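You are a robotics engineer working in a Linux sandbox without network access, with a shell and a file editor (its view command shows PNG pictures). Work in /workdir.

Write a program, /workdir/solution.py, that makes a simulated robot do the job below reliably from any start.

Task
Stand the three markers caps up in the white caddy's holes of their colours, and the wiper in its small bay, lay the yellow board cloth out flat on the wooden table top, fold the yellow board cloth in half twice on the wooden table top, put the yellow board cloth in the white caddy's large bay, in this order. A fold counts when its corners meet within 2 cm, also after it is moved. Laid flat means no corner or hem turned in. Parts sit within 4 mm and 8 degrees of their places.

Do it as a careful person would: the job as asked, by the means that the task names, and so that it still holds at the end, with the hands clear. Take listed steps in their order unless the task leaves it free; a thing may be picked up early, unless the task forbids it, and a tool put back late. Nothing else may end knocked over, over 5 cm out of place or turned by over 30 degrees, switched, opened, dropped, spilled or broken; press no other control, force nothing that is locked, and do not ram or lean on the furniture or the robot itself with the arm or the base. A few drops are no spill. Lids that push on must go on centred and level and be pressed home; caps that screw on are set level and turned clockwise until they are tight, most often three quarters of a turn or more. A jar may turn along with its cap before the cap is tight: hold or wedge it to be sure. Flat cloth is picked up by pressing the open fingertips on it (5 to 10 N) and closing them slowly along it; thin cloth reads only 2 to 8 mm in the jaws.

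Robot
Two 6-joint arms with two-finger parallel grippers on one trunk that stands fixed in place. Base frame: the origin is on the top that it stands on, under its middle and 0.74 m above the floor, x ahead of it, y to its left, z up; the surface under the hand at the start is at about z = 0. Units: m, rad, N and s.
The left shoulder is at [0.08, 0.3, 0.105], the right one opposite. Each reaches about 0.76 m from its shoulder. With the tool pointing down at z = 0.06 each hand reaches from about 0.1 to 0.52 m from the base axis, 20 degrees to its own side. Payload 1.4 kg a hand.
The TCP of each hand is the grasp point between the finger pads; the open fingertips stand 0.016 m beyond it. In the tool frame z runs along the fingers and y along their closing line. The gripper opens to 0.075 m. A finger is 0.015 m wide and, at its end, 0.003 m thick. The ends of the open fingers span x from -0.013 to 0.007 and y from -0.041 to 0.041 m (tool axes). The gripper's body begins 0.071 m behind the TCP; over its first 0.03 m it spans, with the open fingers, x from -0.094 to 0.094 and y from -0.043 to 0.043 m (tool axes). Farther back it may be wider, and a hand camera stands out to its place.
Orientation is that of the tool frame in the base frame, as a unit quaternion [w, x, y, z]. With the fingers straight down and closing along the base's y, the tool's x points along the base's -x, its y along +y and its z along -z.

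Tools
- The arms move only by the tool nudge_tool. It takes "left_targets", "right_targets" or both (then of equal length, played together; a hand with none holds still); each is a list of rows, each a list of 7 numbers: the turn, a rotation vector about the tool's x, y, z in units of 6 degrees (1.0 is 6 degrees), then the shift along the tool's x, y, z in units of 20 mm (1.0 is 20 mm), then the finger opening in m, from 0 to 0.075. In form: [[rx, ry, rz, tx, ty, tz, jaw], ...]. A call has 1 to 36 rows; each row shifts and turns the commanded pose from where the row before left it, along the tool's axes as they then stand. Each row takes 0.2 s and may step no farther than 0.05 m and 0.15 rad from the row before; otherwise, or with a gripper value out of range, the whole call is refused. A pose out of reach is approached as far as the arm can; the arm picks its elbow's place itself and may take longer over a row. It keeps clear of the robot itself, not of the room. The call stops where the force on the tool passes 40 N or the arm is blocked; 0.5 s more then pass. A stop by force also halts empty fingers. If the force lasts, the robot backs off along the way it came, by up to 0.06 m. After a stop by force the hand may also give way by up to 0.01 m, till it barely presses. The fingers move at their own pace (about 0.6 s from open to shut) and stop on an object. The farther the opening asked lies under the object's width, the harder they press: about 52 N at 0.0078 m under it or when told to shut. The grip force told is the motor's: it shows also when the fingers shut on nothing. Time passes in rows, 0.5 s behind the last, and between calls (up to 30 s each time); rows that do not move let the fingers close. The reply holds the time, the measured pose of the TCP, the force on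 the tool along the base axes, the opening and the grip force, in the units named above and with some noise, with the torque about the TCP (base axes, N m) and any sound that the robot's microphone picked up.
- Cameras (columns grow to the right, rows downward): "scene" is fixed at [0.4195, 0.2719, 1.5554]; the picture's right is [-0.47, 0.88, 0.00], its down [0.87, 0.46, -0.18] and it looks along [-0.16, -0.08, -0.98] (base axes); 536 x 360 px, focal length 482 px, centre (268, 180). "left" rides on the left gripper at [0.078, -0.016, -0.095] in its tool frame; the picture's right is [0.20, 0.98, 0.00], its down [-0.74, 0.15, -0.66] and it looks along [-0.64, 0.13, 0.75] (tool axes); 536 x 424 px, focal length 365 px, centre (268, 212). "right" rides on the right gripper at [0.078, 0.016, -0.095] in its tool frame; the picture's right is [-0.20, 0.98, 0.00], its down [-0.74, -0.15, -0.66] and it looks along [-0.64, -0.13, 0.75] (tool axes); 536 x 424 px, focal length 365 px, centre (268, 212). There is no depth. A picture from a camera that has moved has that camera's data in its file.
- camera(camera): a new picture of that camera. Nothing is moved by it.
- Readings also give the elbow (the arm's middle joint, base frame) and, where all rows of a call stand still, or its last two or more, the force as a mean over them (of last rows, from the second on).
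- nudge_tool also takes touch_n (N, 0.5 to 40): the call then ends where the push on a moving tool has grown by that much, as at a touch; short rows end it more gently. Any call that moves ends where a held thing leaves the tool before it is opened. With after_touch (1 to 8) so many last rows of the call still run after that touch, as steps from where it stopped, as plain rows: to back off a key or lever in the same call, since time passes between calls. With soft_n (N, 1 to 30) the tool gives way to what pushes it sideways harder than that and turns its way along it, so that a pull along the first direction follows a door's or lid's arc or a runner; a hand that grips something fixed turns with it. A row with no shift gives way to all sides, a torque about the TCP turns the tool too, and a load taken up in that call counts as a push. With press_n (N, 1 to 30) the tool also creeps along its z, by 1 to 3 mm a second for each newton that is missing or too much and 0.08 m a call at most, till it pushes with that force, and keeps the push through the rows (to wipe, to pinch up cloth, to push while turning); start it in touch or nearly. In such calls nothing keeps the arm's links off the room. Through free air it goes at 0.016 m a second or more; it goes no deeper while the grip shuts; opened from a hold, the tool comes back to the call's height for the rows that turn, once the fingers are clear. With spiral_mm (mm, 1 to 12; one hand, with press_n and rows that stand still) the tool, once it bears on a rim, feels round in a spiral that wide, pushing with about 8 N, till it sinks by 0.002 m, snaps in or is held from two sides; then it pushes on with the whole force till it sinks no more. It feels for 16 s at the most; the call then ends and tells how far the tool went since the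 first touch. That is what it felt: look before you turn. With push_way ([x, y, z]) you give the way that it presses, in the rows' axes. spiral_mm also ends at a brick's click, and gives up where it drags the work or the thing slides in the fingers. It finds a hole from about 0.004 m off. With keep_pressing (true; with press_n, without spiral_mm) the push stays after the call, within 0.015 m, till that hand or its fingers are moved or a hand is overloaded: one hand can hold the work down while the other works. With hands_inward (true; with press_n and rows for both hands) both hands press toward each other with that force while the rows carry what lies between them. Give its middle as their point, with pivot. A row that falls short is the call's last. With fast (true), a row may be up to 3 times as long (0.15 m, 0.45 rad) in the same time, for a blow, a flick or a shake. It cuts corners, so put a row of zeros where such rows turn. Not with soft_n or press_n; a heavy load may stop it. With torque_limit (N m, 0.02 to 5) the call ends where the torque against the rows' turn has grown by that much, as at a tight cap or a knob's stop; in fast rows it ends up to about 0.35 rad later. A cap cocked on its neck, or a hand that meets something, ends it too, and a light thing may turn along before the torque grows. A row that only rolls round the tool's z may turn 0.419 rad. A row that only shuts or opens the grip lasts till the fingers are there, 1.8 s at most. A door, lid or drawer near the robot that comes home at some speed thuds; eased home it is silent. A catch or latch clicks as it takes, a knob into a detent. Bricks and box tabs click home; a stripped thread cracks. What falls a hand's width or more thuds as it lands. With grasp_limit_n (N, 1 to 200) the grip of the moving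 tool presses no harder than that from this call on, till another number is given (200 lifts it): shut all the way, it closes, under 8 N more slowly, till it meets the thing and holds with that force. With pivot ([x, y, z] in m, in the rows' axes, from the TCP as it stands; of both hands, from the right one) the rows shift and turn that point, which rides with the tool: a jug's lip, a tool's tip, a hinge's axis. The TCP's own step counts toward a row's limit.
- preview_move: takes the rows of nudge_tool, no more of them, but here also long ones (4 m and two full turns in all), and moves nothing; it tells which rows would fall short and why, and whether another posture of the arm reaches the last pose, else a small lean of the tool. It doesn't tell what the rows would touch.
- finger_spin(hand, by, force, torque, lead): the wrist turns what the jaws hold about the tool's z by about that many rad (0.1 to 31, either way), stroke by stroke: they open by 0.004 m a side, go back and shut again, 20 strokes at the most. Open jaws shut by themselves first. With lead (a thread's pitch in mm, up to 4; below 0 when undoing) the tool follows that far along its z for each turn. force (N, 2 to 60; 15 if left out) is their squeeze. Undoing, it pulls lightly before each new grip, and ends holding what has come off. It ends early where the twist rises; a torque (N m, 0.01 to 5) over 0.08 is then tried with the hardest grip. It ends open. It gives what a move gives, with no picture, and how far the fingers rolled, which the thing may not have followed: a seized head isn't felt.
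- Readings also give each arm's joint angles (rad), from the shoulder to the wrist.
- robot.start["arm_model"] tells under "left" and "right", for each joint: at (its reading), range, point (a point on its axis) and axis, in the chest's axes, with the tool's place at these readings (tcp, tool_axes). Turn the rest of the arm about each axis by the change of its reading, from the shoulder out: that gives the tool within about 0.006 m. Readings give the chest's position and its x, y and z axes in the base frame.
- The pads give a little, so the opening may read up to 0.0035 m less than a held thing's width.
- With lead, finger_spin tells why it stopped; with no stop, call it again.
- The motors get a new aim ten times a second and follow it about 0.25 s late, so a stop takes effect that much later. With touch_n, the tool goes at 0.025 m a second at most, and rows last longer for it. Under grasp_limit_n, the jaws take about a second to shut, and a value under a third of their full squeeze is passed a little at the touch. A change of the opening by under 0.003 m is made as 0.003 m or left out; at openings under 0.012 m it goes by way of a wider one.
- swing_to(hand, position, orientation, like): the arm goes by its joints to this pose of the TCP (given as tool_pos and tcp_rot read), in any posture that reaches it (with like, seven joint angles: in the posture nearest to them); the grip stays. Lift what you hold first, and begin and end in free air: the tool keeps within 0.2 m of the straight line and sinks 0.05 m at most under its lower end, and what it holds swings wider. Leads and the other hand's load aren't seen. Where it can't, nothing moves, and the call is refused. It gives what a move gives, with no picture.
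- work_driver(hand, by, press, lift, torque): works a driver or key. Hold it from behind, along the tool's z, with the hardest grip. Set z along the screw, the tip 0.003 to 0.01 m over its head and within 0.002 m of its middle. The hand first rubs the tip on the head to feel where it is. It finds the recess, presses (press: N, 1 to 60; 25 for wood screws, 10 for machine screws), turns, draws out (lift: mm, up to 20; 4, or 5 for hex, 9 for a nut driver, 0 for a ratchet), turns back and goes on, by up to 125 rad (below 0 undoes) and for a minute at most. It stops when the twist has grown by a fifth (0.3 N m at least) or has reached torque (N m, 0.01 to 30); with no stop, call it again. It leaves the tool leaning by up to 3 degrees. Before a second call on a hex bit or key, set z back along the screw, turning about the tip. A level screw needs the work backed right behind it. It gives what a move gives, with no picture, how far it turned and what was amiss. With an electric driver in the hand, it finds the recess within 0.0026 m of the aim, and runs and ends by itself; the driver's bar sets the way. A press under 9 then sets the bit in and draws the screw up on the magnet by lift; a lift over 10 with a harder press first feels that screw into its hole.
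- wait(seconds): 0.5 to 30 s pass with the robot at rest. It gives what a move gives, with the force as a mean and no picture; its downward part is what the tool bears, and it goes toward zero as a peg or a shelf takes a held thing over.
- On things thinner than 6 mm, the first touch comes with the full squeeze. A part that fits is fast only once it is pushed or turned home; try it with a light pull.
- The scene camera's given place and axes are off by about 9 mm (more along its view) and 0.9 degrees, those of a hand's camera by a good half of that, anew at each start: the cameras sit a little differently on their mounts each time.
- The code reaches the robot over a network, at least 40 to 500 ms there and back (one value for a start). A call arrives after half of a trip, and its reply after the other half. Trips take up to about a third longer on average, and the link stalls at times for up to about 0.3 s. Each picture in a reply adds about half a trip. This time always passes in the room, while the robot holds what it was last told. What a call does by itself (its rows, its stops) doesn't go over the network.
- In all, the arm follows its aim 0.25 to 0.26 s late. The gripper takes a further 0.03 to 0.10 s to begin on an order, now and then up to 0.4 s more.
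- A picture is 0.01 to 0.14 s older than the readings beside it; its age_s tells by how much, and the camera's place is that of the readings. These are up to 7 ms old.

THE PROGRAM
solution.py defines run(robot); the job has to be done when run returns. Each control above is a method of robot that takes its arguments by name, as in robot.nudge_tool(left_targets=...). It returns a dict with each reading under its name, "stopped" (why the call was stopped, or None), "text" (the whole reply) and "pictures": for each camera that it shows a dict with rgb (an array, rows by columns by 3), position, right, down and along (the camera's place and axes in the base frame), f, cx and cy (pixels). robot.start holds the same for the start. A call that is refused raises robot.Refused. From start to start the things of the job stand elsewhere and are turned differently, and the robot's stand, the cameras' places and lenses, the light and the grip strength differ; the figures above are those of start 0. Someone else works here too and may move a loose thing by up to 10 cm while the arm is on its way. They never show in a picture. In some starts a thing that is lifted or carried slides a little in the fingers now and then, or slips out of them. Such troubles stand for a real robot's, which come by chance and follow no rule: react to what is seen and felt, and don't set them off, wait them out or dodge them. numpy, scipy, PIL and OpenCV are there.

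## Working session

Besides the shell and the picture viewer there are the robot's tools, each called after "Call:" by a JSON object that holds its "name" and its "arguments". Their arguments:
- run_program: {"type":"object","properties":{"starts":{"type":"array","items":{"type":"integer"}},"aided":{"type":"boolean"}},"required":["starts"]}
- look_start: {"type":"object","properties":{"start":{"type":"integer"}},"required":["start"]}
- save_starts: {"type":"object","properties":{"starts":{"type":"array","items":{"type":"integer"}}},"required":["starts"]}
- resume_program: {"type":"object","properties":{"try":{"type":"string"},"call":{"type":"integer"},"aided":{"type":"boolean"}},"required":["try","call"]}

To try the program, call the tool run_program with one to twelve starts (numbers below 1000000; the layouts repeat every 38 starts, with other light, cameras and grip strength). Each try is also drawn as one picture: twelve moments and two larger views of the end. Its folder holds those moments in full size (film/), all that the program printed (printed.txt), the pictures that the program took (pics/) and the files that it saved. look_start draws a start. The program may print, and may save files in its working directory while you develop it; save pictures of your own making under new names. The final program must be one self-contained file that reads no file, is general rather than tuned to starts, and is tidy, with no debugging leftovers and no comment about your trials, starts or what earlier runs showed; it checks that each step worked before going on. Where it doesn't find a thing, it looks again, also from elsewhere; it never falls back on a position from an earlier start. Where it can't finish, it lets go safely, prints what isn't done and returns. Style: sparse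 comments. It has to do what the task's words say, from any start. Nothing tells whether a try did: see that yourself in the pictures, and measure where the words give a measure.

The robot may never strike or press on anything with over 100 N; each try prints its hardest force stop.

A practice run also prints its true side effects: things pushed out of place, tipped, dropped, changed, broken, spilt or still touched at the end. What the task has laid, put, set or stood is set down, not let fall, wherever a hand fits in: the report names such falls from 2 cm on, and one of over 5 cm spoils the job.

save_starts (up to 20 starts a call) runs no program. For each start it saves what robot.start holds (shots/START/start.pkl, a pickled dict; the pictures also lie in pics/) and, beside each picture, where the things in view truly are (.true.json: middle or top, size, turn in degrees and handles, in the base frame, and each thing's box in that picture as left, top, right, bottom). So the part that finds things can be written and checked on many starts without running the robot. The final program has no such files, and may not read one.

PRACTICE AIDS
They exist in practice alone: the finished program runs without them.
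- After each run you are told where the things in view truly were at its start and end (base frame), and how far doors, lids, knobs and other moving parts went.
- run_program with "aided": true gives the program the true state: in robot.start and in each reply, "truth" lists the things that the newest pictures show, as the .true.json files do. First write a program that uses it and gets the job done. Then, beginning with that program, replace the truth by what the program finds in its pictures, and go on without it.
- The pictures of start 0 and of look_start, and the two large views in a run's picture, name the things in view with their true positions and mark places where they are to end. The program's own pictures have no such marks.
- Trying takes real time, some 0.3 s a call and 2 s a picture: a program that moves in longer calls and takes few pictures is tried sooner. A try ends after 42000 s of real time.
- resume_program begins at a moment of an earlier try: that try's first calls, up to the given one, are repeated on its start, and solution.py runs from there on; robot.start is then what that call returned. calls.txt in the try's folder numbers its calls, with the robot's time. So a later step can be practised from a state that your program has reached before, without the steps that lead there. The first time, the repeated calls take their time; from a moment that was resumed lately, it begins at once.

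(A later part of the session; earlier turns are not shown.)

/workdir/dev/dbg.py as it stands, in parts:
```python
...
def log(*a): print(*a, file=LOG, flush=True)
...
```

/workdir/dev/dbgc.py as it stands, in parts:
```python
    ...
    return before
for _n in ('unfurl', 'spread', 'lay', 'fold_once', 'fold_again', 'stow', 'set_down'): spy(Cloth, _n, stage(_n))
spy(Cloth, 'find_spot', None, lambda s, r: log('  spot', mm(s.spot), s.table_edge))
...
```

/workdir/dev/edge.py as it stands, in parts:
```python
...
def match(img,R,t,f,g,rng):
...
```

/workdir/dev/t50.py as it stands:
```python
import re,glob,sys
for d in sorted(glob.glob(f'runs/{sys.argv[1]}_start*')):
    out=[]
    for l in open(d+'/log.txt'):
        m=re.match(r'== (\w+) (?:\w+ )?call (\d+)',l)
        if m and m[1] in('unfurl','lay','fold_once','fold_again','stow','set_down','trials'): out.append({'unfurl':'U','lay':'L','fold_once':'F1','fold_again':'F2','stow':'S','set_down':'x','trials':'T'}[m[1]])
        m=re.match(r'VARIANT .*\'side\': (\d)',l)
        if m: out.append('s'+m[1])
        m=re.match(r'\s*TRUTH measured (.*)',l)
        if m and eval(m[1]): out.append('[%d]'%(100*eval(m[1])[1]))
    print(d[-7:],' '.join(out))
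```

Call:
{"name": "run_program", "arguments": {"starts": [46,47,48,49,50,51,52,53,54,55,56,57], "aided": true}}

```text
start 46: the program ran to its end; ended at 812 s after 453 calls; force stops 0; side effects: none; picture: runs/058_start46/film.png
truly, at the start (base frame, m): red board marker middle [0.404, 0.375, 0.01], turned 93.0 degrees; green board marker middle [0.262, 0.267, 0.01], turned 71.0 degrees; blue board marker middle [0.4, 0.422, 0.01], turned 88.0 degrees; orange board wiper middle [0.373, 0.507, 0.015], turned -156.0 degrees; yellow board cloth middle [0.189, 0.436, 0.018], its own corners [[0.189, 0.353, 0.001], [0.083, 0.466, 0.002], [0.147, 0.486, 0.019], [0.291, 0.414, 0.001]], 29% lying open; wooden table top top [0.151, 0.035, 0.0], turned 90.0 degrees; white caddy's large bay top [0.36, 0.665, 0.005], turned 90.0 degrees; blue t-shirt middle [0.267, -0.162, 0.025], its own corners (two of the hem, then the upper outer ends) [[0.353, -0.161, 0.002], [0.269, -0.129, 0.014], [0.29, -0.261, 0.001], [0.283, -0.088, 0.001]], the middle of its top edge [0.201, -0.249, 0.003], 19% lying open; folded blue t-shirt middle [0.315, -0.532, 0.031], turned 91.0 degrees; folded blue t-shirt middle [0.307, -0.537, 0.01], turned 89.0 degrees; white caddy middle [0.303, 0.665, 0.025], turned 90.0 degrees
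truly, at the end (base frame, m): red board marker middle [0.173, 0.603, 0.072], turned 3.0 degrees; green board marker middle [0.173, 0.664, 0.072], turned 5.0 degrees; blue board marker middle [0.172, 0.725, 0.072], turned 6.0 degrees; orange board wiper middle [0.231, 0.666, 0.02], turned -90.0 degrees; yellow board cloth middle [0.406, 0.175, 0.003], its own corners [[0.486, 0.055, 0.006], [0.476, 0.028, 0.001], [0.474, 0.319, 0.001], [0.471, 0.306, 0.003]], 50% lying open; wooden table top top [0.151, 0.035, 0.0], turned 90.0 degrees; white caddy's large bay top [0.36, 0.665, 0.005], turned 90.0 degrees; blue t-shirt middle [0.267, -0.162, 0.025], its own corners (two of the hem, then the upper outer ends) [[0.353, -0.161, 0.002], [0.269, -0.129, 0.014], [0.29, -0.261, 0.001], [0.283, -0.088, 0.001]], the middle of its top edge [0.201, -0.249, 0.003], 19% lying open; white caddy middle [0.304, 0.665, 0.025], turned 90.0 degrees; folded blue t-shirt middle [0.315, -0.532, 0.031], turned 91.0 degrees; folded blue t-shirt middle [0.307, -0.537, 0.01], turned 89.0 degrees
Stopped: time. Not done: spreading, folding and stowing the cloth.

start 47: the program ran to its end; ended at 773 s after 565 calls; force stops 0; side effects: none; picture: runs/058_start47/film.png
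truly, at the start (base frame, m): red board marker middle [0.414, 0.278, 0.01], turned 93.0 degrees; green board marker middle [0.372, 0.364, 0.01], turned 95.0 degrees; blue board marker middle [0.268, 0.322, 0.01], turned 93.0 degrees; orange board wiper middle [0.402, 0.503, 0.015], turned 165.0 degrees; yellow board cloth middle [0.189, 0.436, 0.018], its own corners [[0.189, 0.353, 0.001], [0.083, 0.466, 0.002], [0.147, 0.486, 0.019], [0.291, 0.414, 0.001]], 29% lying open; wooden table top top [0.151, 0.035, 0.0], turned 90.0 degrees; white caddy's large bay top [0.36, 0.665, 0.005], turned 90.0 degrees; blue t-shirt middle [0.267, -0.162, 0.025], its own corners (two of the hem, then the upper outer ends) [[0.353, -0.161, 0.002], [0.269, -0.129, 0.014], [0.29, -0.261, 0.001], [0.283, -0.088, 0.001]], the middle of its top edge [0.201, -0.249, 0.003], 19% lying open; folded blue t-shirt middle [0.315, -0.532, 0.031], turned 91.0 degrees; folded blue t-shirt middle [0.307, -0.537, 0.01], turned 89.0 degrees; white caddy middle [0.303, 0.665, 0.025], turned 90.0 degrees
truly, at the end (base frame, m): red board marker middle [0.172, 0.606, 0.072], turned 3.0 degrees; green board marker middle [0.173, 0.666, 0.072], turned -1.0 degrees; blue board marker middle [0.173, 0.727, 0.072], turned 7.0 degrees; orange board wiper middle [0.231, 0.665, 0.02], turned -90.0 degrees; yellow board cloth middle [0.425, 0.13, 0.006], its own corners [[0.501, -0.005, 0.002], [0.431, 0.27, 0.001], [0.484, 0.205, 0.014], [0.498, -0.002, 0.009]], 42% lying open; wooden table top top [0.151, 0.035, 0.0], turned 90.0 degrees; white caddy's large bay top [0.36, 0.665, 0.005], turned 90.0 degrees; blue t-shirt middle [0.267, -0.162, 0.025], its own corners (two of the hem, then the upper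 outer ends) [[0.353, -0.161, 0.002], [0.269, -0.129, 0.014], [0.29, -0.261, 0.001], [0.283, -0.088, 0.001]], the middle of its top edge [0.201, -0.249, 0.003], 19% lying open; white caddy middle [0.303, 0.665, 0.025], turned 90.0 degrees; folded blue t-shirt middle [0.315, -0.532, 0.031], turned 91.0 degrees; folded blue t-shirt middle [0.307, -0.537, 0.01], turned 89.0 degrees
Stopped: time. Not done: spreading, folding and stowing the cloth.

start 48: the program ran to its end; ended at 749 s after 438 calls; force stops 0; side effects: none; picture: runs/058_start48/film.png
truly, at the start (base frame, m): red board marker middle [0.382, 0.38, 0.01], turned 99.0 degrees; green board marker middle [0.295, 0.218, 0.01], turned 59.0 degrees; blue board marker middle [0.381, 0.457, 0.01], turned 99.0 degrees; orange board wiper middle [0.338, 0.523, 0.015], turned 177.0 degrees; yellow board cloth middle [0.189, 0.436, 0.018], its own corners [[0.189, 0.353, 0.001], [0.083, 0.466, 0.002], [0.147, 0.486, 0.019], [0.291, 0.414, 0.001]], 29% lying open; wooden table top top [0.151, 0.035, 0.0], turned 90.0 degrees; white caddy's large bay top [0.36, 0.665, 0.005], turned 90.0 degrees; white caddy middle [0.303, 0.665, 0.025], turned 90.0 degrees; blue t-shirt middle [0.267, -0.162, 0.025], its own corners (two of the hem, then the upper outer ends) [[0.353, -0.161, 0.002], [0.269, -0.129, 0.014], [0.29, -0.261, 0.001], [0.283, -0.088, 0.001]], the middle of its top edge [0.201, -0.249, 0.003], 19% lying open; folded blue t-shirt middle [0.315, -0.532, 0.031], turned 91.0 degrees; folded blue t-shirt middle [0.307, -0.537, 0.01], turned 89.0 degrees
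truly, at the end (base frame, m): red board marker middle [0.174, 0.606, 0.072], turned 3.0 degrees; green board marker middle [0.171, 0.664, 0.072], turned 9.0 degrees; blue board marker middle [0.174, 0.725, 0.072], turned 5.0 degrees; orange board wiper middle [0.23, 0.667, 0.02], turned -90.0 degrees; yellow board cloth middle [0.334, 0.135, 0.002], its own corners [[0.189, -0.006, 0.004], [0.479, -0.005, 0.001], [0.478, 0.287, 0.004], [0.185, 0.275, 0.006]], 97% lying open; wooden table top top [0.151, 0.035, 0.0], turned 90.0 degrees; white caddy's large bay top [0.361, 0.665, 0.005], turned 90.0 degrees; blue t-shirt middle [0.267, -0.162, 0.025], its own corners (two of the hem, then the upper outer ends) [[0.353, -0.161, 0.002], [0.269, -0.129, 0.014], [0.29, -0.261, 0.001], [0.283, -0.088, 0.001]], the middle of its top edge [0.201, -0.249, 0.003], 19% lying open; white caddy middle [0.305, 0.665, 0.025], turned 90.0 degrees; folded blue t-shirt middle [0.315, -0.532, 0.031], turned 91.0 degrees; folded blue t-shirt middle [0.307, -0.537, 0.01], turned 89.0 degrees
Stopped: time. Not done: spreading, folding and stowing the cloth.

start 49: the program ran to its end; ended at 734 s after 538 calls; force stops 0; side effects: none; picture: runs/058_start49/film.png
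truly, at the start (base frame, m): red board marker middle [0.397, 0.256, 0.01], turned 131.0 degrees; green board marker middle [0.404, 0.385, 0.01], turned 85.0 degrees; blue board marker middle [0.383, 0.433, 0.01], turned 93.0 degrees; orange board wiper middle [0.331, 0.498, 0.015], turned 173.0 degrees; yellow board cloth middle [0.189, 0.436, 0.018], its own corners [[0.189, 0.353, 0.001], [0.083, 0.466, 0.002], [0.147, 0.486, 0.019], [0.291, 0.414, 0.001]], 29% lying open; wooden table top top [0.151, 0.035, 0.0], turned 90.0 degrees; white caddy's large bay top [0.36, 0.665, 0.005], turned 90.0 degrees; blue t-shirt middle [0.267, -0.162, 0.025], its own corners (two of the hem, then the upper outer ends) [[0.353, -0.161, 0.002], [0.269, -0.129, 0.014], [0.29, -0.261, 0.001], [0.283, -0.088, 0.001]], the middle of its top edge [0.201, -0.249, 0.003], 19% lying open; folded blue t-shirt middle [0.315, -0.532, 0.031], turned 91.0 degrees; folded blue t-shirt middle [0.307, -0.537, 0.01], turned 89.0 degrees; white caddy middle [0.303, 0.665, 0.025], turned 90.0 degrees
truly, at the end (base frame, m): red board marker middle [0.173, 0.607, 0.072], turned 3.0 degrees; green board marker middle [0.173, 0.666, 0.072], turned -1.0 degrees; blue board marker middle [0.173, 0.726, 0.072], turned 5.0 degrees; orange board wiper middle [0.231, 0.667, 0.02], turned -90.0 degrees; yellow board cloth middle [0.406, 0.112, 0.004], its own corners [[0.466, -0.039, 0.007], [0.475, 0.253, 0.001], [0.479, 0.254, 0.012], [0.408, 0.02, 0.01]], 47% lying open; wooden table top top [0.151, 0.035, 0.0], turned 90.0 degrees; white caddy's large bay top [0.36, 0.665, 0.005], turned 90.0 degrees; blue t-shirt middle [0.267, -0.162, 0.025], its own corners (two of the hem, then the upper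 outer ends) [[0.353, -0.161, 0.002], [0.269, -0.129, 0.014], [0.29, -0.261, 0.001], [0.283, -0.088, 0.001]], the middle of its top edge [0.201, -0.249, 0.003], 19% lying open; white caddy middle [0.304, 0.665, 0.025], turned 90.0 degrees; folded blue t-shirt middle [0.315, -0.532, 0.031], turned 91.0 degrees; folded blue t-shirt middle [0.307, -0.537, 0.01], turned 89.0 degrees
Stopped: time. Not done: spreading, folding and stowing the cloth.

start 50: the program ran to its end; ended at 737 s after 432 calls; force stops 0; side effects: none; picture: runs/058_start50/film.png
truly, at the start (base frame, m): red board marker middle [0.391, 0.39, 0.01], turned 96.0 degrees; green board marker middle [0.306, 0.218, 0.01], turned 110.0 degrees; blue board marker middle [0.383, 0.433, 0.01], turned 93.0 degrees; orange board wiper middle [0.39, 0.5, 0.015], turned 163.0 degrees; yellow board cloth middle [0.189, 0.436, 0.018], its own corners [[0.189, 0.353, 0.001], [0.083, 0.466, 0.002], [0.147, 0.486, 0.019], [0.291, 0.414, 0.001]], 29% lying open; wooden table top top [0.151, 0.035, 0.0], turned 90.0 degrees; white caddy's large bay top [0.36, 0.665, 0.005], turned 90.0 degrees; blue t-shirt middle [0.267, -0.162, 0.025], its own corners (two of the hem, then the upper outer ends) [[0.353, -0.161, 0.002], [0.269, -0.129, 0.014], [0.29, -0.261, 0.001], [0.283, -0.088, 0.001]], the middle of its top edge [0.201, -0.249, 0.003], 19% lying open; folded blue t-shirt middle [0.315, -0.532, 0.031], turned 91.0 degrees; folded blue t-shirt middle [0.307, -0.537, 0.01], turned 89.0 degrees; white caddy middle [0.303, 0.665, 0.025], turned 90.0 degrees
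truly, at the end (base frame, m): red board marker middle [0.169, 0.604, 0.072], turned 4.0 degrees; green board marker middle [0.165, 0.667, 0.072], turned 9.0 degrees; blue board marker middle [0.17, 0.725, 0.072], turned 9.0 degrees; orange board wiper middle [0.226, 0.666, 0.02], turned -90.0 degrees; yellow board cloth middle [0.313, 0.096, 0.002], its own corners [[0.449, -0.059, 0.003], [0.47, 0.225, 0.001], [0.178, 0.25, 0.001], [0.228, 0.006, 0.002]], 95% lying open; wooden table top top [0.151, 0.035, 0.0], turned 90.0 degrees; white caddy's large bay top [0.357, 0.665, 0.005], turned 90.0 degrees; blue t-shirt middle [0.267, -0.162, 0.025], its own corners (two of the hem, then the upper outer ends) [[0.353, -0.161, 0.002], [0.269, -0.129, 0.014], [0.29, -0.261, 0.001], [0.283, -0.088, 0.001]], the middle of its top edge [0.201, -0.249, 0.003], 19% lying open; white caddy middle [0.301, 0.665, 0.025], turned 90.0 degrees; folded blue t-shirt middle [0.315, -0.532, 0.031], turned 91.0 degrees; folded blue t-shirt middle [0.307, -0.537, 0.01], turned 89.0 degrees
Stopped: time. Not done: spreading, folding and stowing the cloth.

start 51: the program ran to its end; ended at 726 s after 490 calls; force stops 0; side effects: none; picture: runs/058_start51/film.png
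truly, at the start (base frame, m): red board marker middle [0.322, 0.28, 0.01], turned 106.0 degrees; green board marker middle [0.376, 0.363, 0.01], turned 92.0 degrees; blue board marker middle [0.378, 0.414, 0.01], turned 92.0 degrees; orange board wiper middle [0.424, 0.496, 0.015], turned -178.0 degrees; yellow board cloth middle [0.189, 0.436, 0.018], its own corners [[0.189, 0.353, 0.001], [0.083, 0.466, 0.002], [0.147, 0.486, 0.019], [0.291, 0.414, 0.001]], 29% lying open; wooden table top top [0.151, 0.035, 0.0], turned 90.0 degrees; white caddy's large bay top [0.36, 0.665, 0.005], turned 90.0 degrees; blue t-shirt middle [0.267, -0.162, 0.025], its own corners (two of the hem, then the upper outer ends) [[0.353, -0.161, 0.002], [0.269, -0.129, 0.014], [0.29, -0.261, 0.001], [0.283, -0.088, 0.001]], the middle of its top edge [0.201, -0.249, 0.003], 19% lying open; folded blue t-shirt middle [0.315, -0.532, 0.031], turned 91.0 degrees; folded blue t-shirt middle [0.307, -0.537, 0.01], turned 89.0 degrees; white caddy middle [0.303, 0.665, 0.025], turned 90.0 degrees
truly, at the end (base frame, m): red board marker middle [0.172, 0.606, 0.072], turned 4.0 degrees; green board marker middle [0.172, 0.664, 0.072], turned -4.0 degrees; blue board marker middle [0.172, 0.726, 0.072], turned -3.0 degrees; orange board wiper middle [0.228, 0.664, 0.02], turned -90.0 degrees; yellow board cloth middle [0.332, 0.131, 0.003], its own corners [[0.188, -0.01, 0.001], [0.183, 0.262, 0.013], [0.472, 0.284, 0.004], [0.48, -0.012, 0.002]], 93% lying open; wooden table top top [0.151, 0.035, 0.0], turned 90.0 degrees; white caddy's large bay top [0.359, 0.665, 0.005], turned 90.0 degrees; blue t-shirt middle [0.267, -0.162, 0.025], its own corners (two of the hem, then the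 upper outer ends) [[0.353, -0.161, 0.002], [0.269, -0.129, 0.014], [0.29, -0.261, 0.001], [0.283, -0.088, 0.001]], the middle of its top edge [0.201, -0.249, 0.003], 19% lying open; white caddy middle [0.303, 0.665, 0.025], turned 90.0 degrees; folded blue t-shirt middle [0.315, -0.532, 0.031], turned 91.0 degrees; folded blue t-shirt middle [0.307, -0.537, 0.01], turned 89.0 degrees
Stopped: time. Not done: spreading, folding and stowing the cloth.

start 52: the program ran to its end; ended at 804 s after 488 calls; force stops 0; side effects: none; picture: runs/058_start52/film.png
truly, at the start (base frame, m): red board marker middle [0.292, 0.251, 0.01], turned 91.0 degrees; green board marker middle [0.29, 0.312, 0.01], turned 91.0 degrees; blue board marker middle [0.398, 0.405, 0.01], turned 63.0 degrees; orange board wiper middle [0.39, 0.503, 0.015], turned -169.0 degrees; yellow board cloth middle [0.189, 0.436, 0.018], its own corners [[0.189, 0.353, 0.001], [0.083, 0.466, 0.002], [0.147, 0.486, 0.019], [0.291, 0.414, 0.001]], 29% lying open; wooden table top top [0.151, 0.035, 0.0], turned 90.0 degrees; white caddy's large bay top [0.36, 0.665, 0.005], turned 90.0 degrees; blue t-shirt middle [0.267, -0.162, 0.025], its own corners (two of the hem, then the upper outer ends) [[0.353, -0.161, 0.002], [0.269, -0.129, 0.014], [0.29, -0.261, 0.001], [0.283, -0.088, 0.001]], the middle of its top edge [0.201, -0.249, 0.003], 19% lying open; folded blue t-shirt middle [0.315, -0.532, 0.031], turned 91.0 degrees; folded blue t-shirt middle [0.307, -0.537, 0.01], turned 89.0 degrees; white caddy middle [0.303, 0.665, 0.025], turned 90.0 degrees
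truly, at the end (base frame, m): red board marker middle [0.173, 0.604, 0.072], turned 4.0 degrees; green board marker middle [0.173, 0.667, 0.072], turned 4.0 degrees; blue board marker middle [0.168, 0.726, 0.072], turned 9.0 degrees; orange board wiper middle [0.231, 0.666, 0.02], turned -90.0 degrees; yellow board cloth middle [0.353, 0.121, 0.002], its own corners [[0.503, 0.261, 0.006], [0.497, -0.03, 0.001], [0.204, -0.023, 0.002], [0.212, 0.27, 0.009]], 99% lying open; wooden table top top [0.151, 0.035, 0.0], turned 90.0 degrees; white caddy's large bay top [0.36, 0.665, 0.005], turned 90.0 degrees; blue t-shirt middle [0.267, -0.162, 0.025], its own corners (two of the hem, then the upper outer ends) [[0.353, -0.161, 0.002], [0.269, -0.129, 0.014], [0.29, -0.261, 0.001], [0.283, -0.088, 0.001]], the middle of its top edge [0.201, -0.249, 0.003], 19% lying open; white caddy middle [0.304, 0.665, 0.025], turned 90.0 degrees; folded blue t-shirt middle [0.315, -0.532, 0.031], turned 91.0 degrees; folded blue t-shirt middle [0.307, -0.537, 0.01], turned 89.0 degrees
Stopped: time. Not done: spreading, folding and stowing the cloth.

start 53: the program ran to its end; ended at 744 s after 541 calls; force stops 0; side effects: none; picture: runs/058_start53/film.png
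truly, at the start (base frame, m): red board marker middle [0.383, 0.383, 0.01], turned 93.0 degrees; green board marker middle [0.403, 0.268, 0.01], turned 54.0 degrees; blue board marker middle [0.397, 0.432, 0.01], turned 87.0 degrees; orange board wiper middle [0.351, 0.501, 0.015], turned 178.0 degrees; yellow board cloth middle [0.189, 0.436, 0.018], its own corners [[0.189, 0.353, 0.001], [0.083, 0.466, 0.002], [0.147, 0.486, 0.019], [0.291, 0.414, 0.001]], 29% lying open; wooden table top top [0.151, 0.035, 0.0], turned 90.0 degrees; white caddy's large bay top [0.36, 0.665, 0.005], turned 90.0 degrees; blue t-shirt middle [0.267, -0.162, 0.025], its own corners (two of the hem, then the upper outer ends) [[0.353, -0.161, 0.002], [0.269, -0.129, 0.014], [0.29, -0.261, 0.001], [0.283, -0.088, 0.001]], the middle of its top edge [0.201, -0.249, 0.003], 19% lying open; folded blue t-shirt middle [0.315, -0.532, 0.031], turned 91.0 degrees; folded blue t-shirt middle [0.307, -0.537, 0.01], turned 89.0 degrees; white caddy middle [0.303, 0.665, 0.025], turned 90.0 degrees
truly, at the end (base frame, m): green board marker middle [0.168, 0.666, 0.072], turned 9.0 degrees; blue board marker middle [0.172, 0.726, 0.072], turned 9.0 degrees; orange board wiper middle [0.231, 0.667, 0.02], turned -90.0 degrees; yellow board cloth middle [0.272, 0.143, 0.008], its own corners [[0.175, 0.306, 0.006], [0.42, 0.146, 0.001], [0.189, 0.028, 0.007], [0.205, 0.027, 0.006]], 51% lying open; wooden table top top [0.151, 0.035, 0.0], turned 90.0 degrees; white caddy's large bay top [0.36, 0.665, 0.005], turned 90.0 degrees; blue t-shirt middle [0.267, -0.162, 0.025], its own corners (two of the hem, then the upper outer ends) [[0.353, -0.161, 0.002], [0.269, -0.129, 0.014], [0.29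, -0.261, 0.001], [0.283, -0.088, 0.001]], the middle of its top edge [0.201, -0.249, 0.003], 19% lying open; white caddy middle [0.303, 0.665, 0.025], turned 90.0 degrees; folded blue t-shirt middle [0.315, -0.532, 0.031], turned 91.0 degrees; folded blue t-shirt middle [0.307, -0.537, 0.01], turned 89.0 degrees
Stopped: time. Not done: spreading, folding and stowing the cloth.

start 54: the program ran to its end; ended at 746 s after 470 calls; force stops 0; side effects: none; picture: runs/058_start54/film.png
truly, at the start (base frame, m): red board marker middle [0.337, 0.257, 0.01], turned 81.0 degrees; green board marker middle [0.39, 0.321, 0.01], turned 103.0 degrees; blue board marker middle [0.396, 0.399, 0.01], turned 84.0 degrees; orange board wiper middle [0.314, 0.506, 0.015], turned 168.0 degrees; yellow board cloth middle [0.189, 0.436, 0.018], its own corners [[0.189, 0.353, 0.001], [0.083, 0.466, 0.002], [0.147, 0.486, 0.019], [0.291, 0.414, 0.001]], 29% lying open; wooden table top top [0.151, 0.035, 0.0], turned 90.0 degrees; white caddy's large bay top [0.36, 0.665, 0.005], turned 90.0 degrees; blue t-shirt middle [0.267, -0.162, 0.025], its own corners (two of the hem, then the upper outer ends) [[0.353, -0.161, 0.002], [0.269, -0.129, 0.014], [0.29, -0.261, 0.001], [0.283, -0.088, 0.001]], the middle of its top edge [0.201, -0.249, 0.003], 19% lying open; folded blue t-shirt middle [0.315, -0.532, 0.031], turned 91.0 degrees; folded blue t-shirt middle [0.307, -0.537, 0.01], turned 89.0 degrees; white caddy middle [0.303, 0.665, 0.025], turned 90.0 degrees
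truly, at the end (base frame, m): red board marker middle [0.171, 0.607, 0.072], turned 4.0 degrees; green board marker middle [0.172, 0.665, 0.072], turned 5.0 degrees; blue board marker middle [0.172, 0.727, 0.072], turned 6.0 degrees; orange board wiper middle [0.23, 0.667, 0.02], turned -90.0 degrees; yellow board cloth middle [0.328, 0.1, 0.002], its own corners [[0.468, 0.027, 0.003], [0.486, 0.224, 0.001], [0.194, 0.249, 0.001], [0.181, 0.046, 0.007]], 83% lying open; wooden table top top [0.151, 0.035, 0.0], turned 90.0 degrees; white caddy's large bay top [0.359, 0.665, 0.005], turned 90.0 degrees; blue t-shirt middle [0.267, -0.162, 0.025], its own corners (two of the hem, then the upper outer ends) [[0.353, -0.161, 0.002], [0.269, -0.129, 0.014], [0.29, -0.261, 0.001], [0.283, -0.088, 0.001]], the middle of its top edge [0.201, -0.249, 0.003], 19% lying open; white caddy middle [0.303, 0.665, 0.025], turned 90.0 degrees; folded blue t-shirt middle [0.315, -0.532, 0.031], turned 91.0 degrees; folded blue t-shirt middle [0.307, -0.537, 0.01], turned 89.0 degrees
Stopped: time. Not done: spreading, folding and stowing the cloth.

start 55: the program ran to its end; ended at 719 s after 477 calls; force stops 0; side effects: none; picture: runs/058_start55/film.png
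truly, at the start (base frame, m): red board marker middle [0.368, 0.292, 0.01], turned 93.0 degrees; green board marker middle [0.416, 0.364, 0.01], turned 91.0 degrees; blue board marker middle [0.379, 0.43, 0.01], turned 102.0 degrees; orange board wiper middle [0.362, 0.52, 0.015], turned -167.0 degrees; yellow board cloth middle [0.189, 0.436, 0.018], its own corners [[0.189, 0.353, 0.001], [0.083, 0.466, 0.002], [0.147, 0.486, 0.019], [0.291, 0.414, 0.001]], 29% lying open; wooden table top top [0.151, 0.035, 0.0], turned 90.0 degrees; white caddy's large bay top [0.36, 0.665, 0.005], turned 90.0 degrees; blue t-shirt middle [0.267, -0.162, 0.025], its own corners (two of the hem, then the upper outer ends) [[0.353, -0.161, 0.002], [0.269, -0.129, 0.014], [0.29, -0.261, 0.001], [0.283, -0.088, 0.001]], the middle of its top edge [0.201, -0.249, 0.003], 19% lying open; folded blue t-shirt middle [0.315, -0.532, 0.031], turned 91.0 degrees; folded blue t-shirt middle [0.307, -0.537, 0.01], turned 89.0 degrees; white caddy middle [0.303, 0.665, 0.025], turned 90.0 degrees
truly, at the end (base frame, m): red board marker middle [0.172, 0.604, 0.072], turned 4.0 degrees; green board marker middle [0.172, 0.664, 0.072], turned -9.0 degrees; blue board marker middle [0.171, 0.724, 0.072], turned -9.0 degrees; orange board wiper middle [0.23, 0.667, 0.02], turned -90.0 degrees; yellow board cloth middle [0.322, 0.17, 0.004], its own corners [[0.235, 0.038, 0.002], [0.205, 0.298, 0.022], [0.476, 0.31, 0.001], [0.439, 0.018, 0.001]], 85% lying open; wooden table top top [0.151, 0.035, 0.0], turned 90.0 degrees; white caddy's large bay top [0.359, 0.665, 0.005], turned 90.0 degrees; blue t-shirt middle [0.267, -0.162, 0.025], its own corners (two of the hem, then the upper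 outer ends) [[0.353, -0.161, 0.002], [0.269, -0.129, 0.014], [0.29, -0.261, 0.001], [0.283, -0.088, 0.001]], the middle of its top edge [0.201, -0.249, 0.003], 19% lying open; white caddy middle [0.303, 0.665, 0.025], turned 90.0 degrees; folded blue t-shirt middle [0.315, -0.532, 0.031], turned 91.0 degrees; folded blue t-shirt middle [0.307, -0.537, 0.01], turned 89.0 degrees
Stopped: time. Not done: spreading, folding and stowing the cloth.

start 56: the program ran to its end; ended at 727 s after 471 calls; force stops 0; side effects: none; picture: runs/058_start56/film.png
truly, at the start (base frame, m): red board marker middle [0.377, 0.376, 0.01], turned 96.0 degrees; green board marker middle [0.315, 0.269, 0.01], turned 54.0 degrees; blue board marker middle [0.4, 0.427, 0.01], turned 100.0 degrees; orange board wiper middle [0.424, 0.5, 0.015], turned -178.0 degrees; yellow board cloth middle [0.189, 0.436, 0.018], its own corners [[0.189, 0.353, 0.001], [0.083, 0.466, 0.002], [0.147, 0.486, 0.019], [0.291, 0.414, 0.001]], 29% lying open; wooden table top top [0.151, 0.035, 0.0], turned 90.0 degrees; white caddy's large bay top [0.36, 0.665, 0.005], turned 90.0 degrees; blue t-shirt middle [0.267, -0.162, 0.025], its own corners (two of the hem, then the upper outer ends) [[0.353, -0.161, 0.002], [0.269, -0.129, 0.014], [0.29, -0.261, 0.001], [0.283, -0.088, 0.001]], the middle of its top edge [0.201, -0.249, 0.003], 19% lying open; folded blue t-shirt middle [0.315, -0.532, 0.031], turned 91.0 degrees; folded blue t-shirt middle [0.307, -0.537, 0.01], turned 89.0 degrees; white caddy middle [0.303, 0.665, 0.025], turned 90.0 degrees
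truly, at the end (base frame, m): red board marker middle [0.173, 0.602, 0.072], turned 4.0 degrees; green board marker middle [0.172, 0.663, 0.072], turned 11.0 degrees; blue board marker middle [0.172, 0.723, 0.072], turned 10.0 degrees; orange board wiper middle [0.231, 0.665, 0.02], turned -90.0 degrees; yellow board cloth middle [0.4, 0.114, 0.003], its own corners [[0.475, -0.019, 0.015], [0.457, 0.211, 0.003], [0.473, 0.253, 0.001], [0.459, -0.037, 0.001]], 51% lying open; wooden table top top [0.151, 0.035, 0.0], turned 90.0 degrees; white caddy's large bay top [0.36, 0.664, 0.005], turned 90.0 degrees; blue t-shirt middle [0.267, -0.162, 0.025], its own corners (two of the hem, then the upper outer ends) [[0.353, -0.161, 0.002], [0.269, -0.129, 0.014], [0.29, -0.261, 0.001], [0.283, -0.088, 0.001]], the middle of its top edge [0.201, -0.249, 0.003], 19% lying open; white caddy middle [0.303, 0.664, 0.025], turned 90.0 degrees; folded blue t-shirt middle [0.315, -0.532, 0.031], turned 91.0 degrees; folded blue t-shirt middle [0.307, -0.537, 0.01], turned 89.0 degrees
Stopped: time. Not done: spreading, folding and stowing the cloth.

start 57: the program ran to its end; ended at 141 s after 98 calls; force stops 0; side effects: none; picture: runs/058_start57/film.png
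truly, at the start (base frame, m): red board marker middle [0.304, 0.266, 0.01], turned 106.0 degrees; green board marker middle [0.312, 0.339, 0.01], turned 107.0 degrees; blue board marker middle [0.394, 0.409, 0.01], turned 105.0 degrees; orange board wiper middle [0.357, 0.506, 0.015], turned 161.0 degrees; yellow board cloth middle [0.189, 0.436, 0.018], its own corners [[0.189, 0.353, 0.001], [0.083, 0.466, 0.002], [0.147, 0.486, 0.019], [0.291, 0.414, 0.001]], 29% lying open; wooden table top top [0.151, 0.035, 0.0], turned 90.0 degrees; white caddy's large bay top [0.36, 0.665, 0.005], turned 90.0 degrees; blue t-shirt middle [0.267, -0.162, 0.025], its own corners (two of the hem, then the upper outer ends) [[0.353, -0.161, 0.002], [0.269, -0.129, 0.014], [0.29, -0.261, 0.001], [0.283, -0.088, 0.001]], the middle of its top edge [0.201, -0.249, 0.003], 19% lying open; folded blue t-shirt middle [0.315, -0.532, 0.031], turned 91.0 degrees; folded blue t-shirt middle [0.307, -0.537, 0.01], turned 89.0 degrees; white caddy middle [0.303, 0.665, 0.025], turned 90.0 degrees
truly, at the end (base frame, m): red board marker middle [0.304, 0.266, 0.01], turned 106.0 degrees; green board marker middle [0.312, 0.339, 0.01], turned 107.0 degrees; blue board marker middle [0.394, 0.409, 0.01], turned 105.0 degrees; orange board wiper middle [0.357, 0.506, 0.015], turned 161.0 degrees; yellow board cloth middle [0.189, 0.436, 0.018], its own corners [[0.189, 0.353, 0.001], [0.083, 0.466, 0.002], [0.147, 0.486, 0.019], [0.291, 0.414, 0.001]], 29% lying open; wooden table top top [0.151, 0.035, 0.0], turned 90.0 degrees; white caddy's large bay top [0.36, 0.665, 0.005], turned 90.0 degrees; blue t-shirt middle [0.267, -0.162, 0.025], its own corners (two of the hem, then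 the upper outer ends) [[0.353, -0.161, 0.002], [0.269, -0.129, 0.014], [0.29, -0.261, 0.001], [0.283, -0.088, 0.001]], the middle of its top edge [0.201, -0.249, 0.003], 19% lying open; white caddy middle [0.303, 0.665, 0.025], turned 90.0 degrees; folded blue t-shirt middle [0.315, -0.532, 0.031], turned 91.0 degrees; folded blue t-shirt middle [0.307, -0.537, 0.01], turned 89.0 degrees
Stopped: the blue marker could not be put in its place. Not done: standing the markers in their holes; putting the wiper in its bay; spreading, folding and stowing the cloth.
```

```bash
cd /workdir; sed -i "s/'set_down'):/'set_down','trials'):/; s/'set_down':'x'}/'set_down':'x','trials':'T'}/; s/m=re.match(r'== (\\\\w+) call (\\\\d+)',l)/m=re.match(r'== (\\\\w+) (?:\\\\w+ )?call (\\\\d+)',l)/" dev/t50.py; python dev/t50.py 058; grep -h SLOWTEXT runs/058*/log.txt | head -3; grep -c SCOOP runs/058*/log.txt | tr '\n' ' '
```

```text
start46 [28] U L [75] L [95] T [95] F1 [50] T [49] F2 x x
start47 [28] U x [24] U L [46] U L [89] T [85] L [97] F1 [50] T [47] F2 x x
start48 [28] U L [74] L [96] T [90] L [98] F1 x [97] F1 x [97] F1 x x
start49 [28] U x [20] U L [47] U L [78] T [84] L [96] L [95] F1 [49] T x x
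start50 [28] U x [25] U L [65] L [73] L x [85] L x
start51 [28] U x [24] U x [22] U L [78] T [83] L [93] L x
start52 [28] U L [56] U x [20] U L [85] L [98] T [90] L x
start53 [28] U L [68] L [81] L [98] T [92] x [92] x [92] L [98] F1 [51] T [49] U L x
start54 [28] U x [22] U L [41] U L [78] L [79] L [81] L [80] x [80] L x
start55 [28] U x [20] U L x
start56 [28] U L [85] T [83] L x [24] U L [81] L [98] F1 x
start57 x
SLOWTEXT clock: 533.3 / left_tool_pos: [0.328, 0.2732, 0.0161] / left_tcp_rot: [0.046, -0.032, 0.998, -0.034] / left_wrist_force: [-1.5, 2.5, 13.9] / left_torque: [-0.06, 0.19, 0.0] / left_width: 0.0012 / left_grasp_force: 57.1 / left_joint angles: [0.044, 0.154, 0.0, 2.094, 0.794, 1.51, 0.11] / left_elbow: [0.1212, 0.297, 0.366] / right_tool_pos: [0.394,
SLOWTEXT clock: 589.1 / left_tool_pos: [0.4512, 0.2329, 0.0201] / left_tcp_rot: [0.108, 0.694, 0.705, -0.097] / left_wrist_force: [0.1, 0.4, 6.8] / left_torque: [0.05, 0.1, 0.02] / left_width: 0.0032 / left_grasp_force: 7.3 / left_joint angles: [0.157, 0.499, 0.0, 1.595, 0.979, 1.286, -1.388] / left_elbow: [0.2051, 0.2769, 0.3369] / right_tool_pos: [0.466
SLOWTEXT clock: 635.5 / left_tool_pos: [0.1868, 0.2036, 0.0265] / left_tcp_rot: [0.174, 0.702, 0.687, -0.065] / left_wrist_force: [-1.7, 0.7, 8.4] / left_torque: [0.08, 0.07, 0.04] / left_width: 0.0026 / left_grasp_force: 6.5 / left_joint angles: [0.691, -0.665, 0.0, 2.663, 0.805, 1.408, -0.871] / left_elbow: [-0.05, 0.3911, 0.313] / right_tool_pos: [0.18
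runs/058_start46/log.txt:21 runs/058_start47/log.txt:27 runs/058_start48/log.txt:23 runs/058_start49/log.txt:26 runs/058_start50/log.txt:9 runs/058_start51/log.txt:18 runs/058_start52/log.txt:20 runs/058_start53/log.txt:24 runs/058_start54/log.txt:15 runs/058_start55/log.txt:3 runs/058_start56/log.txt:26 runs/058_start57/log.txt:0 
```

```bash
cd /workdir; cat > dev/t51.py <<'E'
import re,glob,sys
def scoops(run):
    out=[]
    for d in sorted(glob.glob(f'runs/{run}_start*')):
        stage=''
        for l in open(d+'/log.txt'):
            m=re.match(r'== (\w+)',l)
            if m: stage=m[1]
            if l.startswith('SCOOP'): out.append(dict(eval(l[6:]),run=d[5:],stage=stage))
    return out
if __name__=='__main__':
    S=[s for s in scoops(sys.argv[1]) if s['kind']==sys.argv[2]]
    for s in sorted(S,key=lambda s:(s['slow'],s['tilt'],s['depth'])):
        print(s['run'][-2:],s['n'],s['arm'],'sl',s['slow'],'t',s['tilt'],s['true_tilt'],'d',s['depth'],'g',s['true_gap'],'p',s['press'],'io',s['io'],'ln',s['lean'],'z',s['z'],'w',s['w'],'OK' if s['held'] else '--', s['stage'][:6] if sys.argv[2]=='job' else '')
E
python dev/t51.py 058 one; grep -h "!!" runs/058*/log.txt | cut -c1-90 | sort | uniq -c | sort -rn
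```

```text
47 375 r sl 0 t 1.5 1.5 d 16 g 6.3 p 5 io 0.72 ln 10 z -0.6 w 1.7 OK 
47 335 r sl 0 t 1.5 1.2 d 20 g 3.8 p 5 io 0.78 ln 0 z 0.5 w 0.0 -- 
48 304 r sl 0 t 1.5 0.9 d 24 g 9.2 p 12 io -0.8 ln 21 z 1.3 w 1.8 OK 
52 401 l sl 0 t 1.5 1.7 d 24 g 3.1 p 12 io 0.08 ln 0 z 0.4 w 2.4 OK 
48 252 l sl 0 t 1.5 1.2 d 28 g 3.3 p 12 io 0.12 ln 0 z -1.6 w 2.2 OK 
49 348 l sl 0 t 1.5 1.4 d 28 g 2.6 p 12 io -0.06 ln 0 z 0.6 w 0.0 -- 
51 366 l sl 0 t 1.5 1.8 d 28 g 8.0 p 12 io -0.09 ln 0 z -0.1 w 2.2 OK 
51 380 l sl 0 t 1.5 1.3 d 28 g 2.7 p 12 io -0.09 ln 0 z 0.9 w 0.0 -- 
56 243 l sl 0 t 1.5 1.6 d 28 g 0.6 p 5 io -0.12 ln 0 z 1.6 w 0.8 -- 
48 279 l sl 0 t 1.5 1.8 d 34 g 3.4 p 12 io -0.95 ln 16 z -1.0 w 2.2 OK 
46 266 l sl 0 t 2.5 2.8 d 20 g 8.2 p 12 io 0.25 ln 0 z -0.4 w 1.7 OK 
48 265 r sl 0 t 2.5 2.5 d 24 g 10.1 p 5 io 0.76 ln 0 z 0.8 w 2.2 OK 
48 265 l sl 0 t 2.5 2.1 d 28 g 9.5 p 5 io 0.08 ln 0 z -1.3 w 2.0 OK 
52 415 l sl 0 t 2.5 2.3 d 28 g 8.3 p 5 io 0.06 ln 0 z 0.0 w 1.8 OK 
46 266 r sl 0 t 2.5 2.7 d 34 g 4.1 p 12 io 0.7 ln 0 z 0.5 w 2.3 OK 
47 348 r sl 0 t 2.5 2.5 d 34 g 2.5 p 5 io 0.78 ln 0 z 1.4 w 0.0 -- 
53 298 r sl 0 t 2.5 2.4 d 34 g 9.7 p 12 io 0.56 ln 10 z 1.9 w 2.2 OK 
53 327 l sl 0 t 2.5 2.6 d 34 g 4.4 p 5 io -0.94 ln 14 z 0.0 w 2.2 OK 
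48 279 r sl 0 t 3.5 3.1 d 16 g 11.6 p 12 io 0.69 ln 0 z -0.1 w 0.0 -- 
56 195 r sl 0 t 3.5 3.8 d 16 g 8.7 p 12 io 0.92 ln 0 z 1.4 w 0.4 -- 
48 292 l sl 0 t 3.5 2.8 d 20 g 9.8 p 5 io -0.98 ln 16 z -0.9 w 2.0 OK 
47 335 l sl 0 t 3.5 3.4 d 24 g 2.4 p 5 io 0.21 ln 0 z 1.6 w 1.7 OK 
47 348 l sl 0 t 3.5 3.3 d 24 g 3.6 p 5 io 0.17 ln 0 z 1.3 w 1.7 OK 
51 366 r sl 0 t 3.5 3.5 d 24 g 5.8 p 12 io 0.98 ln 0 z -0.9 w 2.2 OK 
52 415 r sl 0 t 3.5 3.9 d 28 g 7.0 p 5 io -0.77 ln 20 z -0.5 w 2.2 OK 
47 375 l sl 0 t 3.5 3.8 d 34 g 1.6 p 5 io 0.15 ln 0 z 2.4 w 2.0 OK 
52 401 r sl 0 t 3.5 3.6 d 34 g 7.1 p 12 io 0.66 ln 0 z -1.2 w 2.2 OK 
53 298 l sl 0 t 3.5 3.6 d 34 g 3.8 p 12 io 0.2 ln 0 z -0.1 w 1.9 OK 
49 348 r sl 0 t 5.0 5.1 d 24 g 8.6 p 12 io 0.96 ln 0 z 0.6 w 1.6 OK 
49 335 l sl 0 t 5.0 5.0 d 28 g 6.6 p 5 io -0.08 ln 0 z 2.2 w 1.0 OK 
51 380 r sl 0 t 5.0 5.1 d 34 g 8.6 p 12 io 0.94 ln 0 z -0.3 w 1.9 OK 
49 335 r sl 0 t 6.5 6.5 d 16 g 4.6 p 5 io 0.96 ln 0 z 1.0 w 0.0 -- 
49 379 l sl 0 t 6.5 6.6 d 16 g 4.1 p 12 io -1.0 ln 16 z 0.4 w 1.6 OK 
56 195 l sl 0 t 6.5 6.4 d 16 g 7.0 p 12 io -0.14 ln 0 z 1.2 w 0.8 -- 
56 243 r sl 0 t 6.5 6.0 d 20 g 6.6 p 5 io -0.59 ln 17 z 1.2 w 1.7 OK 
48 292 r sl 0 t 6.5 7.0 d 24 g 8.2 p 5 io 0.69 ln 0 z 1.6 w 1.5 OK 
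48 252 r sl 0 t 6.5 6.4 d 34 g 9.8 p 12 io 0.74 ln 0 z 2.2 w 0.9 -- 
53 327 r sl 0 t 6.5 7.4 d 34 g 9.6 p 5 io -0.79 ln 41 z 10.1 w 0.0 -- 
56 234 r sl 5 t 1.5 1.4 d 16 g 6.0 p 5 io -0.59 ln 16 z 0.8 w 0.0 -- 
47 362 l sl 5 t 1.5 1.6 d 24 g 0.4 p 12 io 0.14 ln 0 z 1.5 w 0.0 -- 
53 284 r sl 5 t 1.5 1.7 d 24 g 7.1 p 5 io 0.61 ln 0 z 1.9 w 1.9 OK 
53 284 l sl 5 t 1.5 1.6 d 28 g 7.3 p 5 io 0.23 ln 0 z 0.3 w 2.2 OK 
51 394 l sl 5 t 1.5 1.4 d 34 g 6.7 p 5 io -0.06 ln 0 z -0.0 w 2.2 OK 
52 444 l sl 5 t 2.5 2.6 d 16 g 4.6 p 5 io -0.99 ln 17 z 1.3 w 1.7 OK 
52 444 r sl 5 t 2.5 2.4 d 20 g 7.7 p 5 io -0.71 ln 33 z -0.9 w 1.8 OK 
53 313 l sl 5 t 2.5 2.4 d 20 g 3.7 p 12 io 0.16 ln 0 z -1.1 w 1.9 OK 
53 313 r sl 5 t 2.5 0.9 d 24 g 9.4 p 12 io -0.84 ln 38 z 4.5 w 1.9 OK 
56 275 l sl 5 t 2.5 2.5 d 24 g 4.9 p 5 io -1.0 ln 17 z 0.9 w 2.3 OK 
51 394 r sl 5 t 2.5 2.6 d 28 g 8.2 p 5 io -0.37 ln 17 z -1.0 w 2.2 OK 
51 409 l sl 5 t 2.5 2.3 d 28 g 8.4 p 12 io -0.06 ln 0 z -0.1 w 2.9 OK 
56 205 l sl 5 t 2.5 2.6 d 28 g 6.1 p 12 io -0.16 ln 0 z 0.7 w 2.7 OK 
48 239 l sl 5 t 2.5 2.5 d 34 g 6.7 p 12 io 0.17 ln 0 z -0.7 w 2.2 OK 
56 234 l sl 5 t 2.5 2.3 d 34 g 1.8 p 5 io -0.13 ln 0 z 1.7 w 0.0 -- 
46 299 l sl 5 t 3.5 3.5 d 16 g 14.4 p 12 io -0.95 ln 14 z 5.0 w 0.0 -- 
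49 362 l sl 5 t 3.5 3.8 d 16 g 6.8 p 12 io -0.06 ln 0 z 0.2 w 1.6 OK 
52 387 r sl 5 t 3.5 3.4 d 16 g 8.2 p 12 io 0.72 ln 0 z -1.5 w 1.4 OK 
47 362 r sl 5 t 3.5 3.8 d 24 g 8.5 p 12 io 0.78 ln 0 z 0.0 w 2.0 OK 
47 396 l sl 5 t 3.5 3.6 d 24 g 3.2 p 12 io -0.98 ln 16 z 0.9 w 2.0 OK 
56 220 r sl 5 t 3.5 3.5 d 24 g 6.0 p 12 io 0.87 ln 0 z 0.8 w 1.7 OK 
49 321 r sl 5 t 3.5 3.7 d 28 g 4.3 p 12 io 0.99 ln 0 z 1.0 w 2.2 OK 
52 430 r sl 5 t 3.5 5.5 d 28 g 5.3 p 12 io -0.72 ln 30 z 2.3 w 0.0 -- 
51 426 l sl 5 t 3.5 3.5 d 34 g 9.4 p 5 io -0.98 ln 17 z 1.4 w 1.9 OK 
46 281 l sl 5 t 5.0 5.1 d 16 g 7.9 p 12 io 0.21 ln 0 z -0.7 w 0.9 -- 
46 281 r sl 5 t 5.0 5.0 d 16 g 4.7 p 12 io 0.63 ln 0 z -0.0 w 1.2 OK 
46 312 l sl 5 t 5.0 4.9 d 16 g 3.1 p 5 io -0.98 ln 16 z -0.6 w 2.0 OK 
47 396 r sl 5 t 5.0 5.2 d 16 g 7.9 p 12 io -0.77 ln 40 z 0.8 w 2.0 OK 
48 239 r sl 5 t 5.0 5.1 d 16 g 3.9 p 12 io 0.73 ln 0 z 0.6 w 0.0 -- 
51 409 r sl 5 t 5.0 4.7 d 20 g 1.8 p 12 io -0.34 ln 17 z 0.3 w 0.3 -- 
56 257 r sl 5 t 5.0 3.9 d 24 g 6.8 p 12 io -0.52 ln 26 z 2.9 w 0.0 -- 
52 430 l sl 5 t 5.0 4.1 d 28 g 15.0 p 12 io -0.97 ln 15 z 1.1 w 7.4 OK 
49 362 r sl 5 t 5.0 4.6 d 34 g 7.3 p 12 io -0.49 ln 17 z 0.0 w 2.8 OK 
49 321 l sl 5 t 6.5 6.4 d 16 g 7.7 p 12 io -0.1 ln 0 z 2.8 w 1.2 OK 
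56 205 r sl 5 t 6.5 6.8 d 16 g 4.2 p 12 io 0.92 ln 0 z 1.9 w 2.7 OK 
56 257 l sl 5 t 6.5 6.5 d 16 g 7.8 p 12 io -0.1 ln 0 z 0.7 w 1.7 OK 
56 220 l sl 5 t 6.5 6.7 d 20 g 1.6 p 12 io -0.14 ln 0 z 2.0 w 0.0 -- 
46 299 r sl 5 t 6.5 6.7 d 28 g 5.8 p 12 io -0.75 ln 33 z 16.9 w 0.0 -- 
52 387 l sl 5 t 6.5 6.3 d 34 g 3.6 p 12 io 0.1 ln 0 z 2.0 w 2.2 OK 
     11   !! put_away time
     11   !! pick_marker a thing has moved
      7   !! catch the hanging corner was not caught
      5   !! seat_wiper the wiper did not go in
      5   !! fold_over a layer was left behind
      4   !! hover the cloth has moved
      3   !! hover an arm was stopped on its way: the arm fell short
      2   !! hover an arm was stopped on its way: stopped in row 1 (left hand): the arm was blocke
      2   !! carry the cloth slipped out
      1   !! pinch the right hand cannot reach [0.5  0.07 0.03]
      1   !! pinch the right hand cannot reach [0.48 0.07 0.03]
      1   !! pinch the right hand cannot reach [0.47 0.04 0.03]
      1   !! measure an arm was stopped on its way: the arm fell short
      1   !! hover the right hand cannot reach the cloth
      1   !! hover an arm was stopped on its way: stopped in row 3 (left hand): the arm was blocke
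      1   !! catch the right hand cannot reach [ 0.36 -0.12  0.24]
      1   !! carry the left hand cannot reach [0.16 0.25 0.12]
      1   !! carry the arm fell short
```

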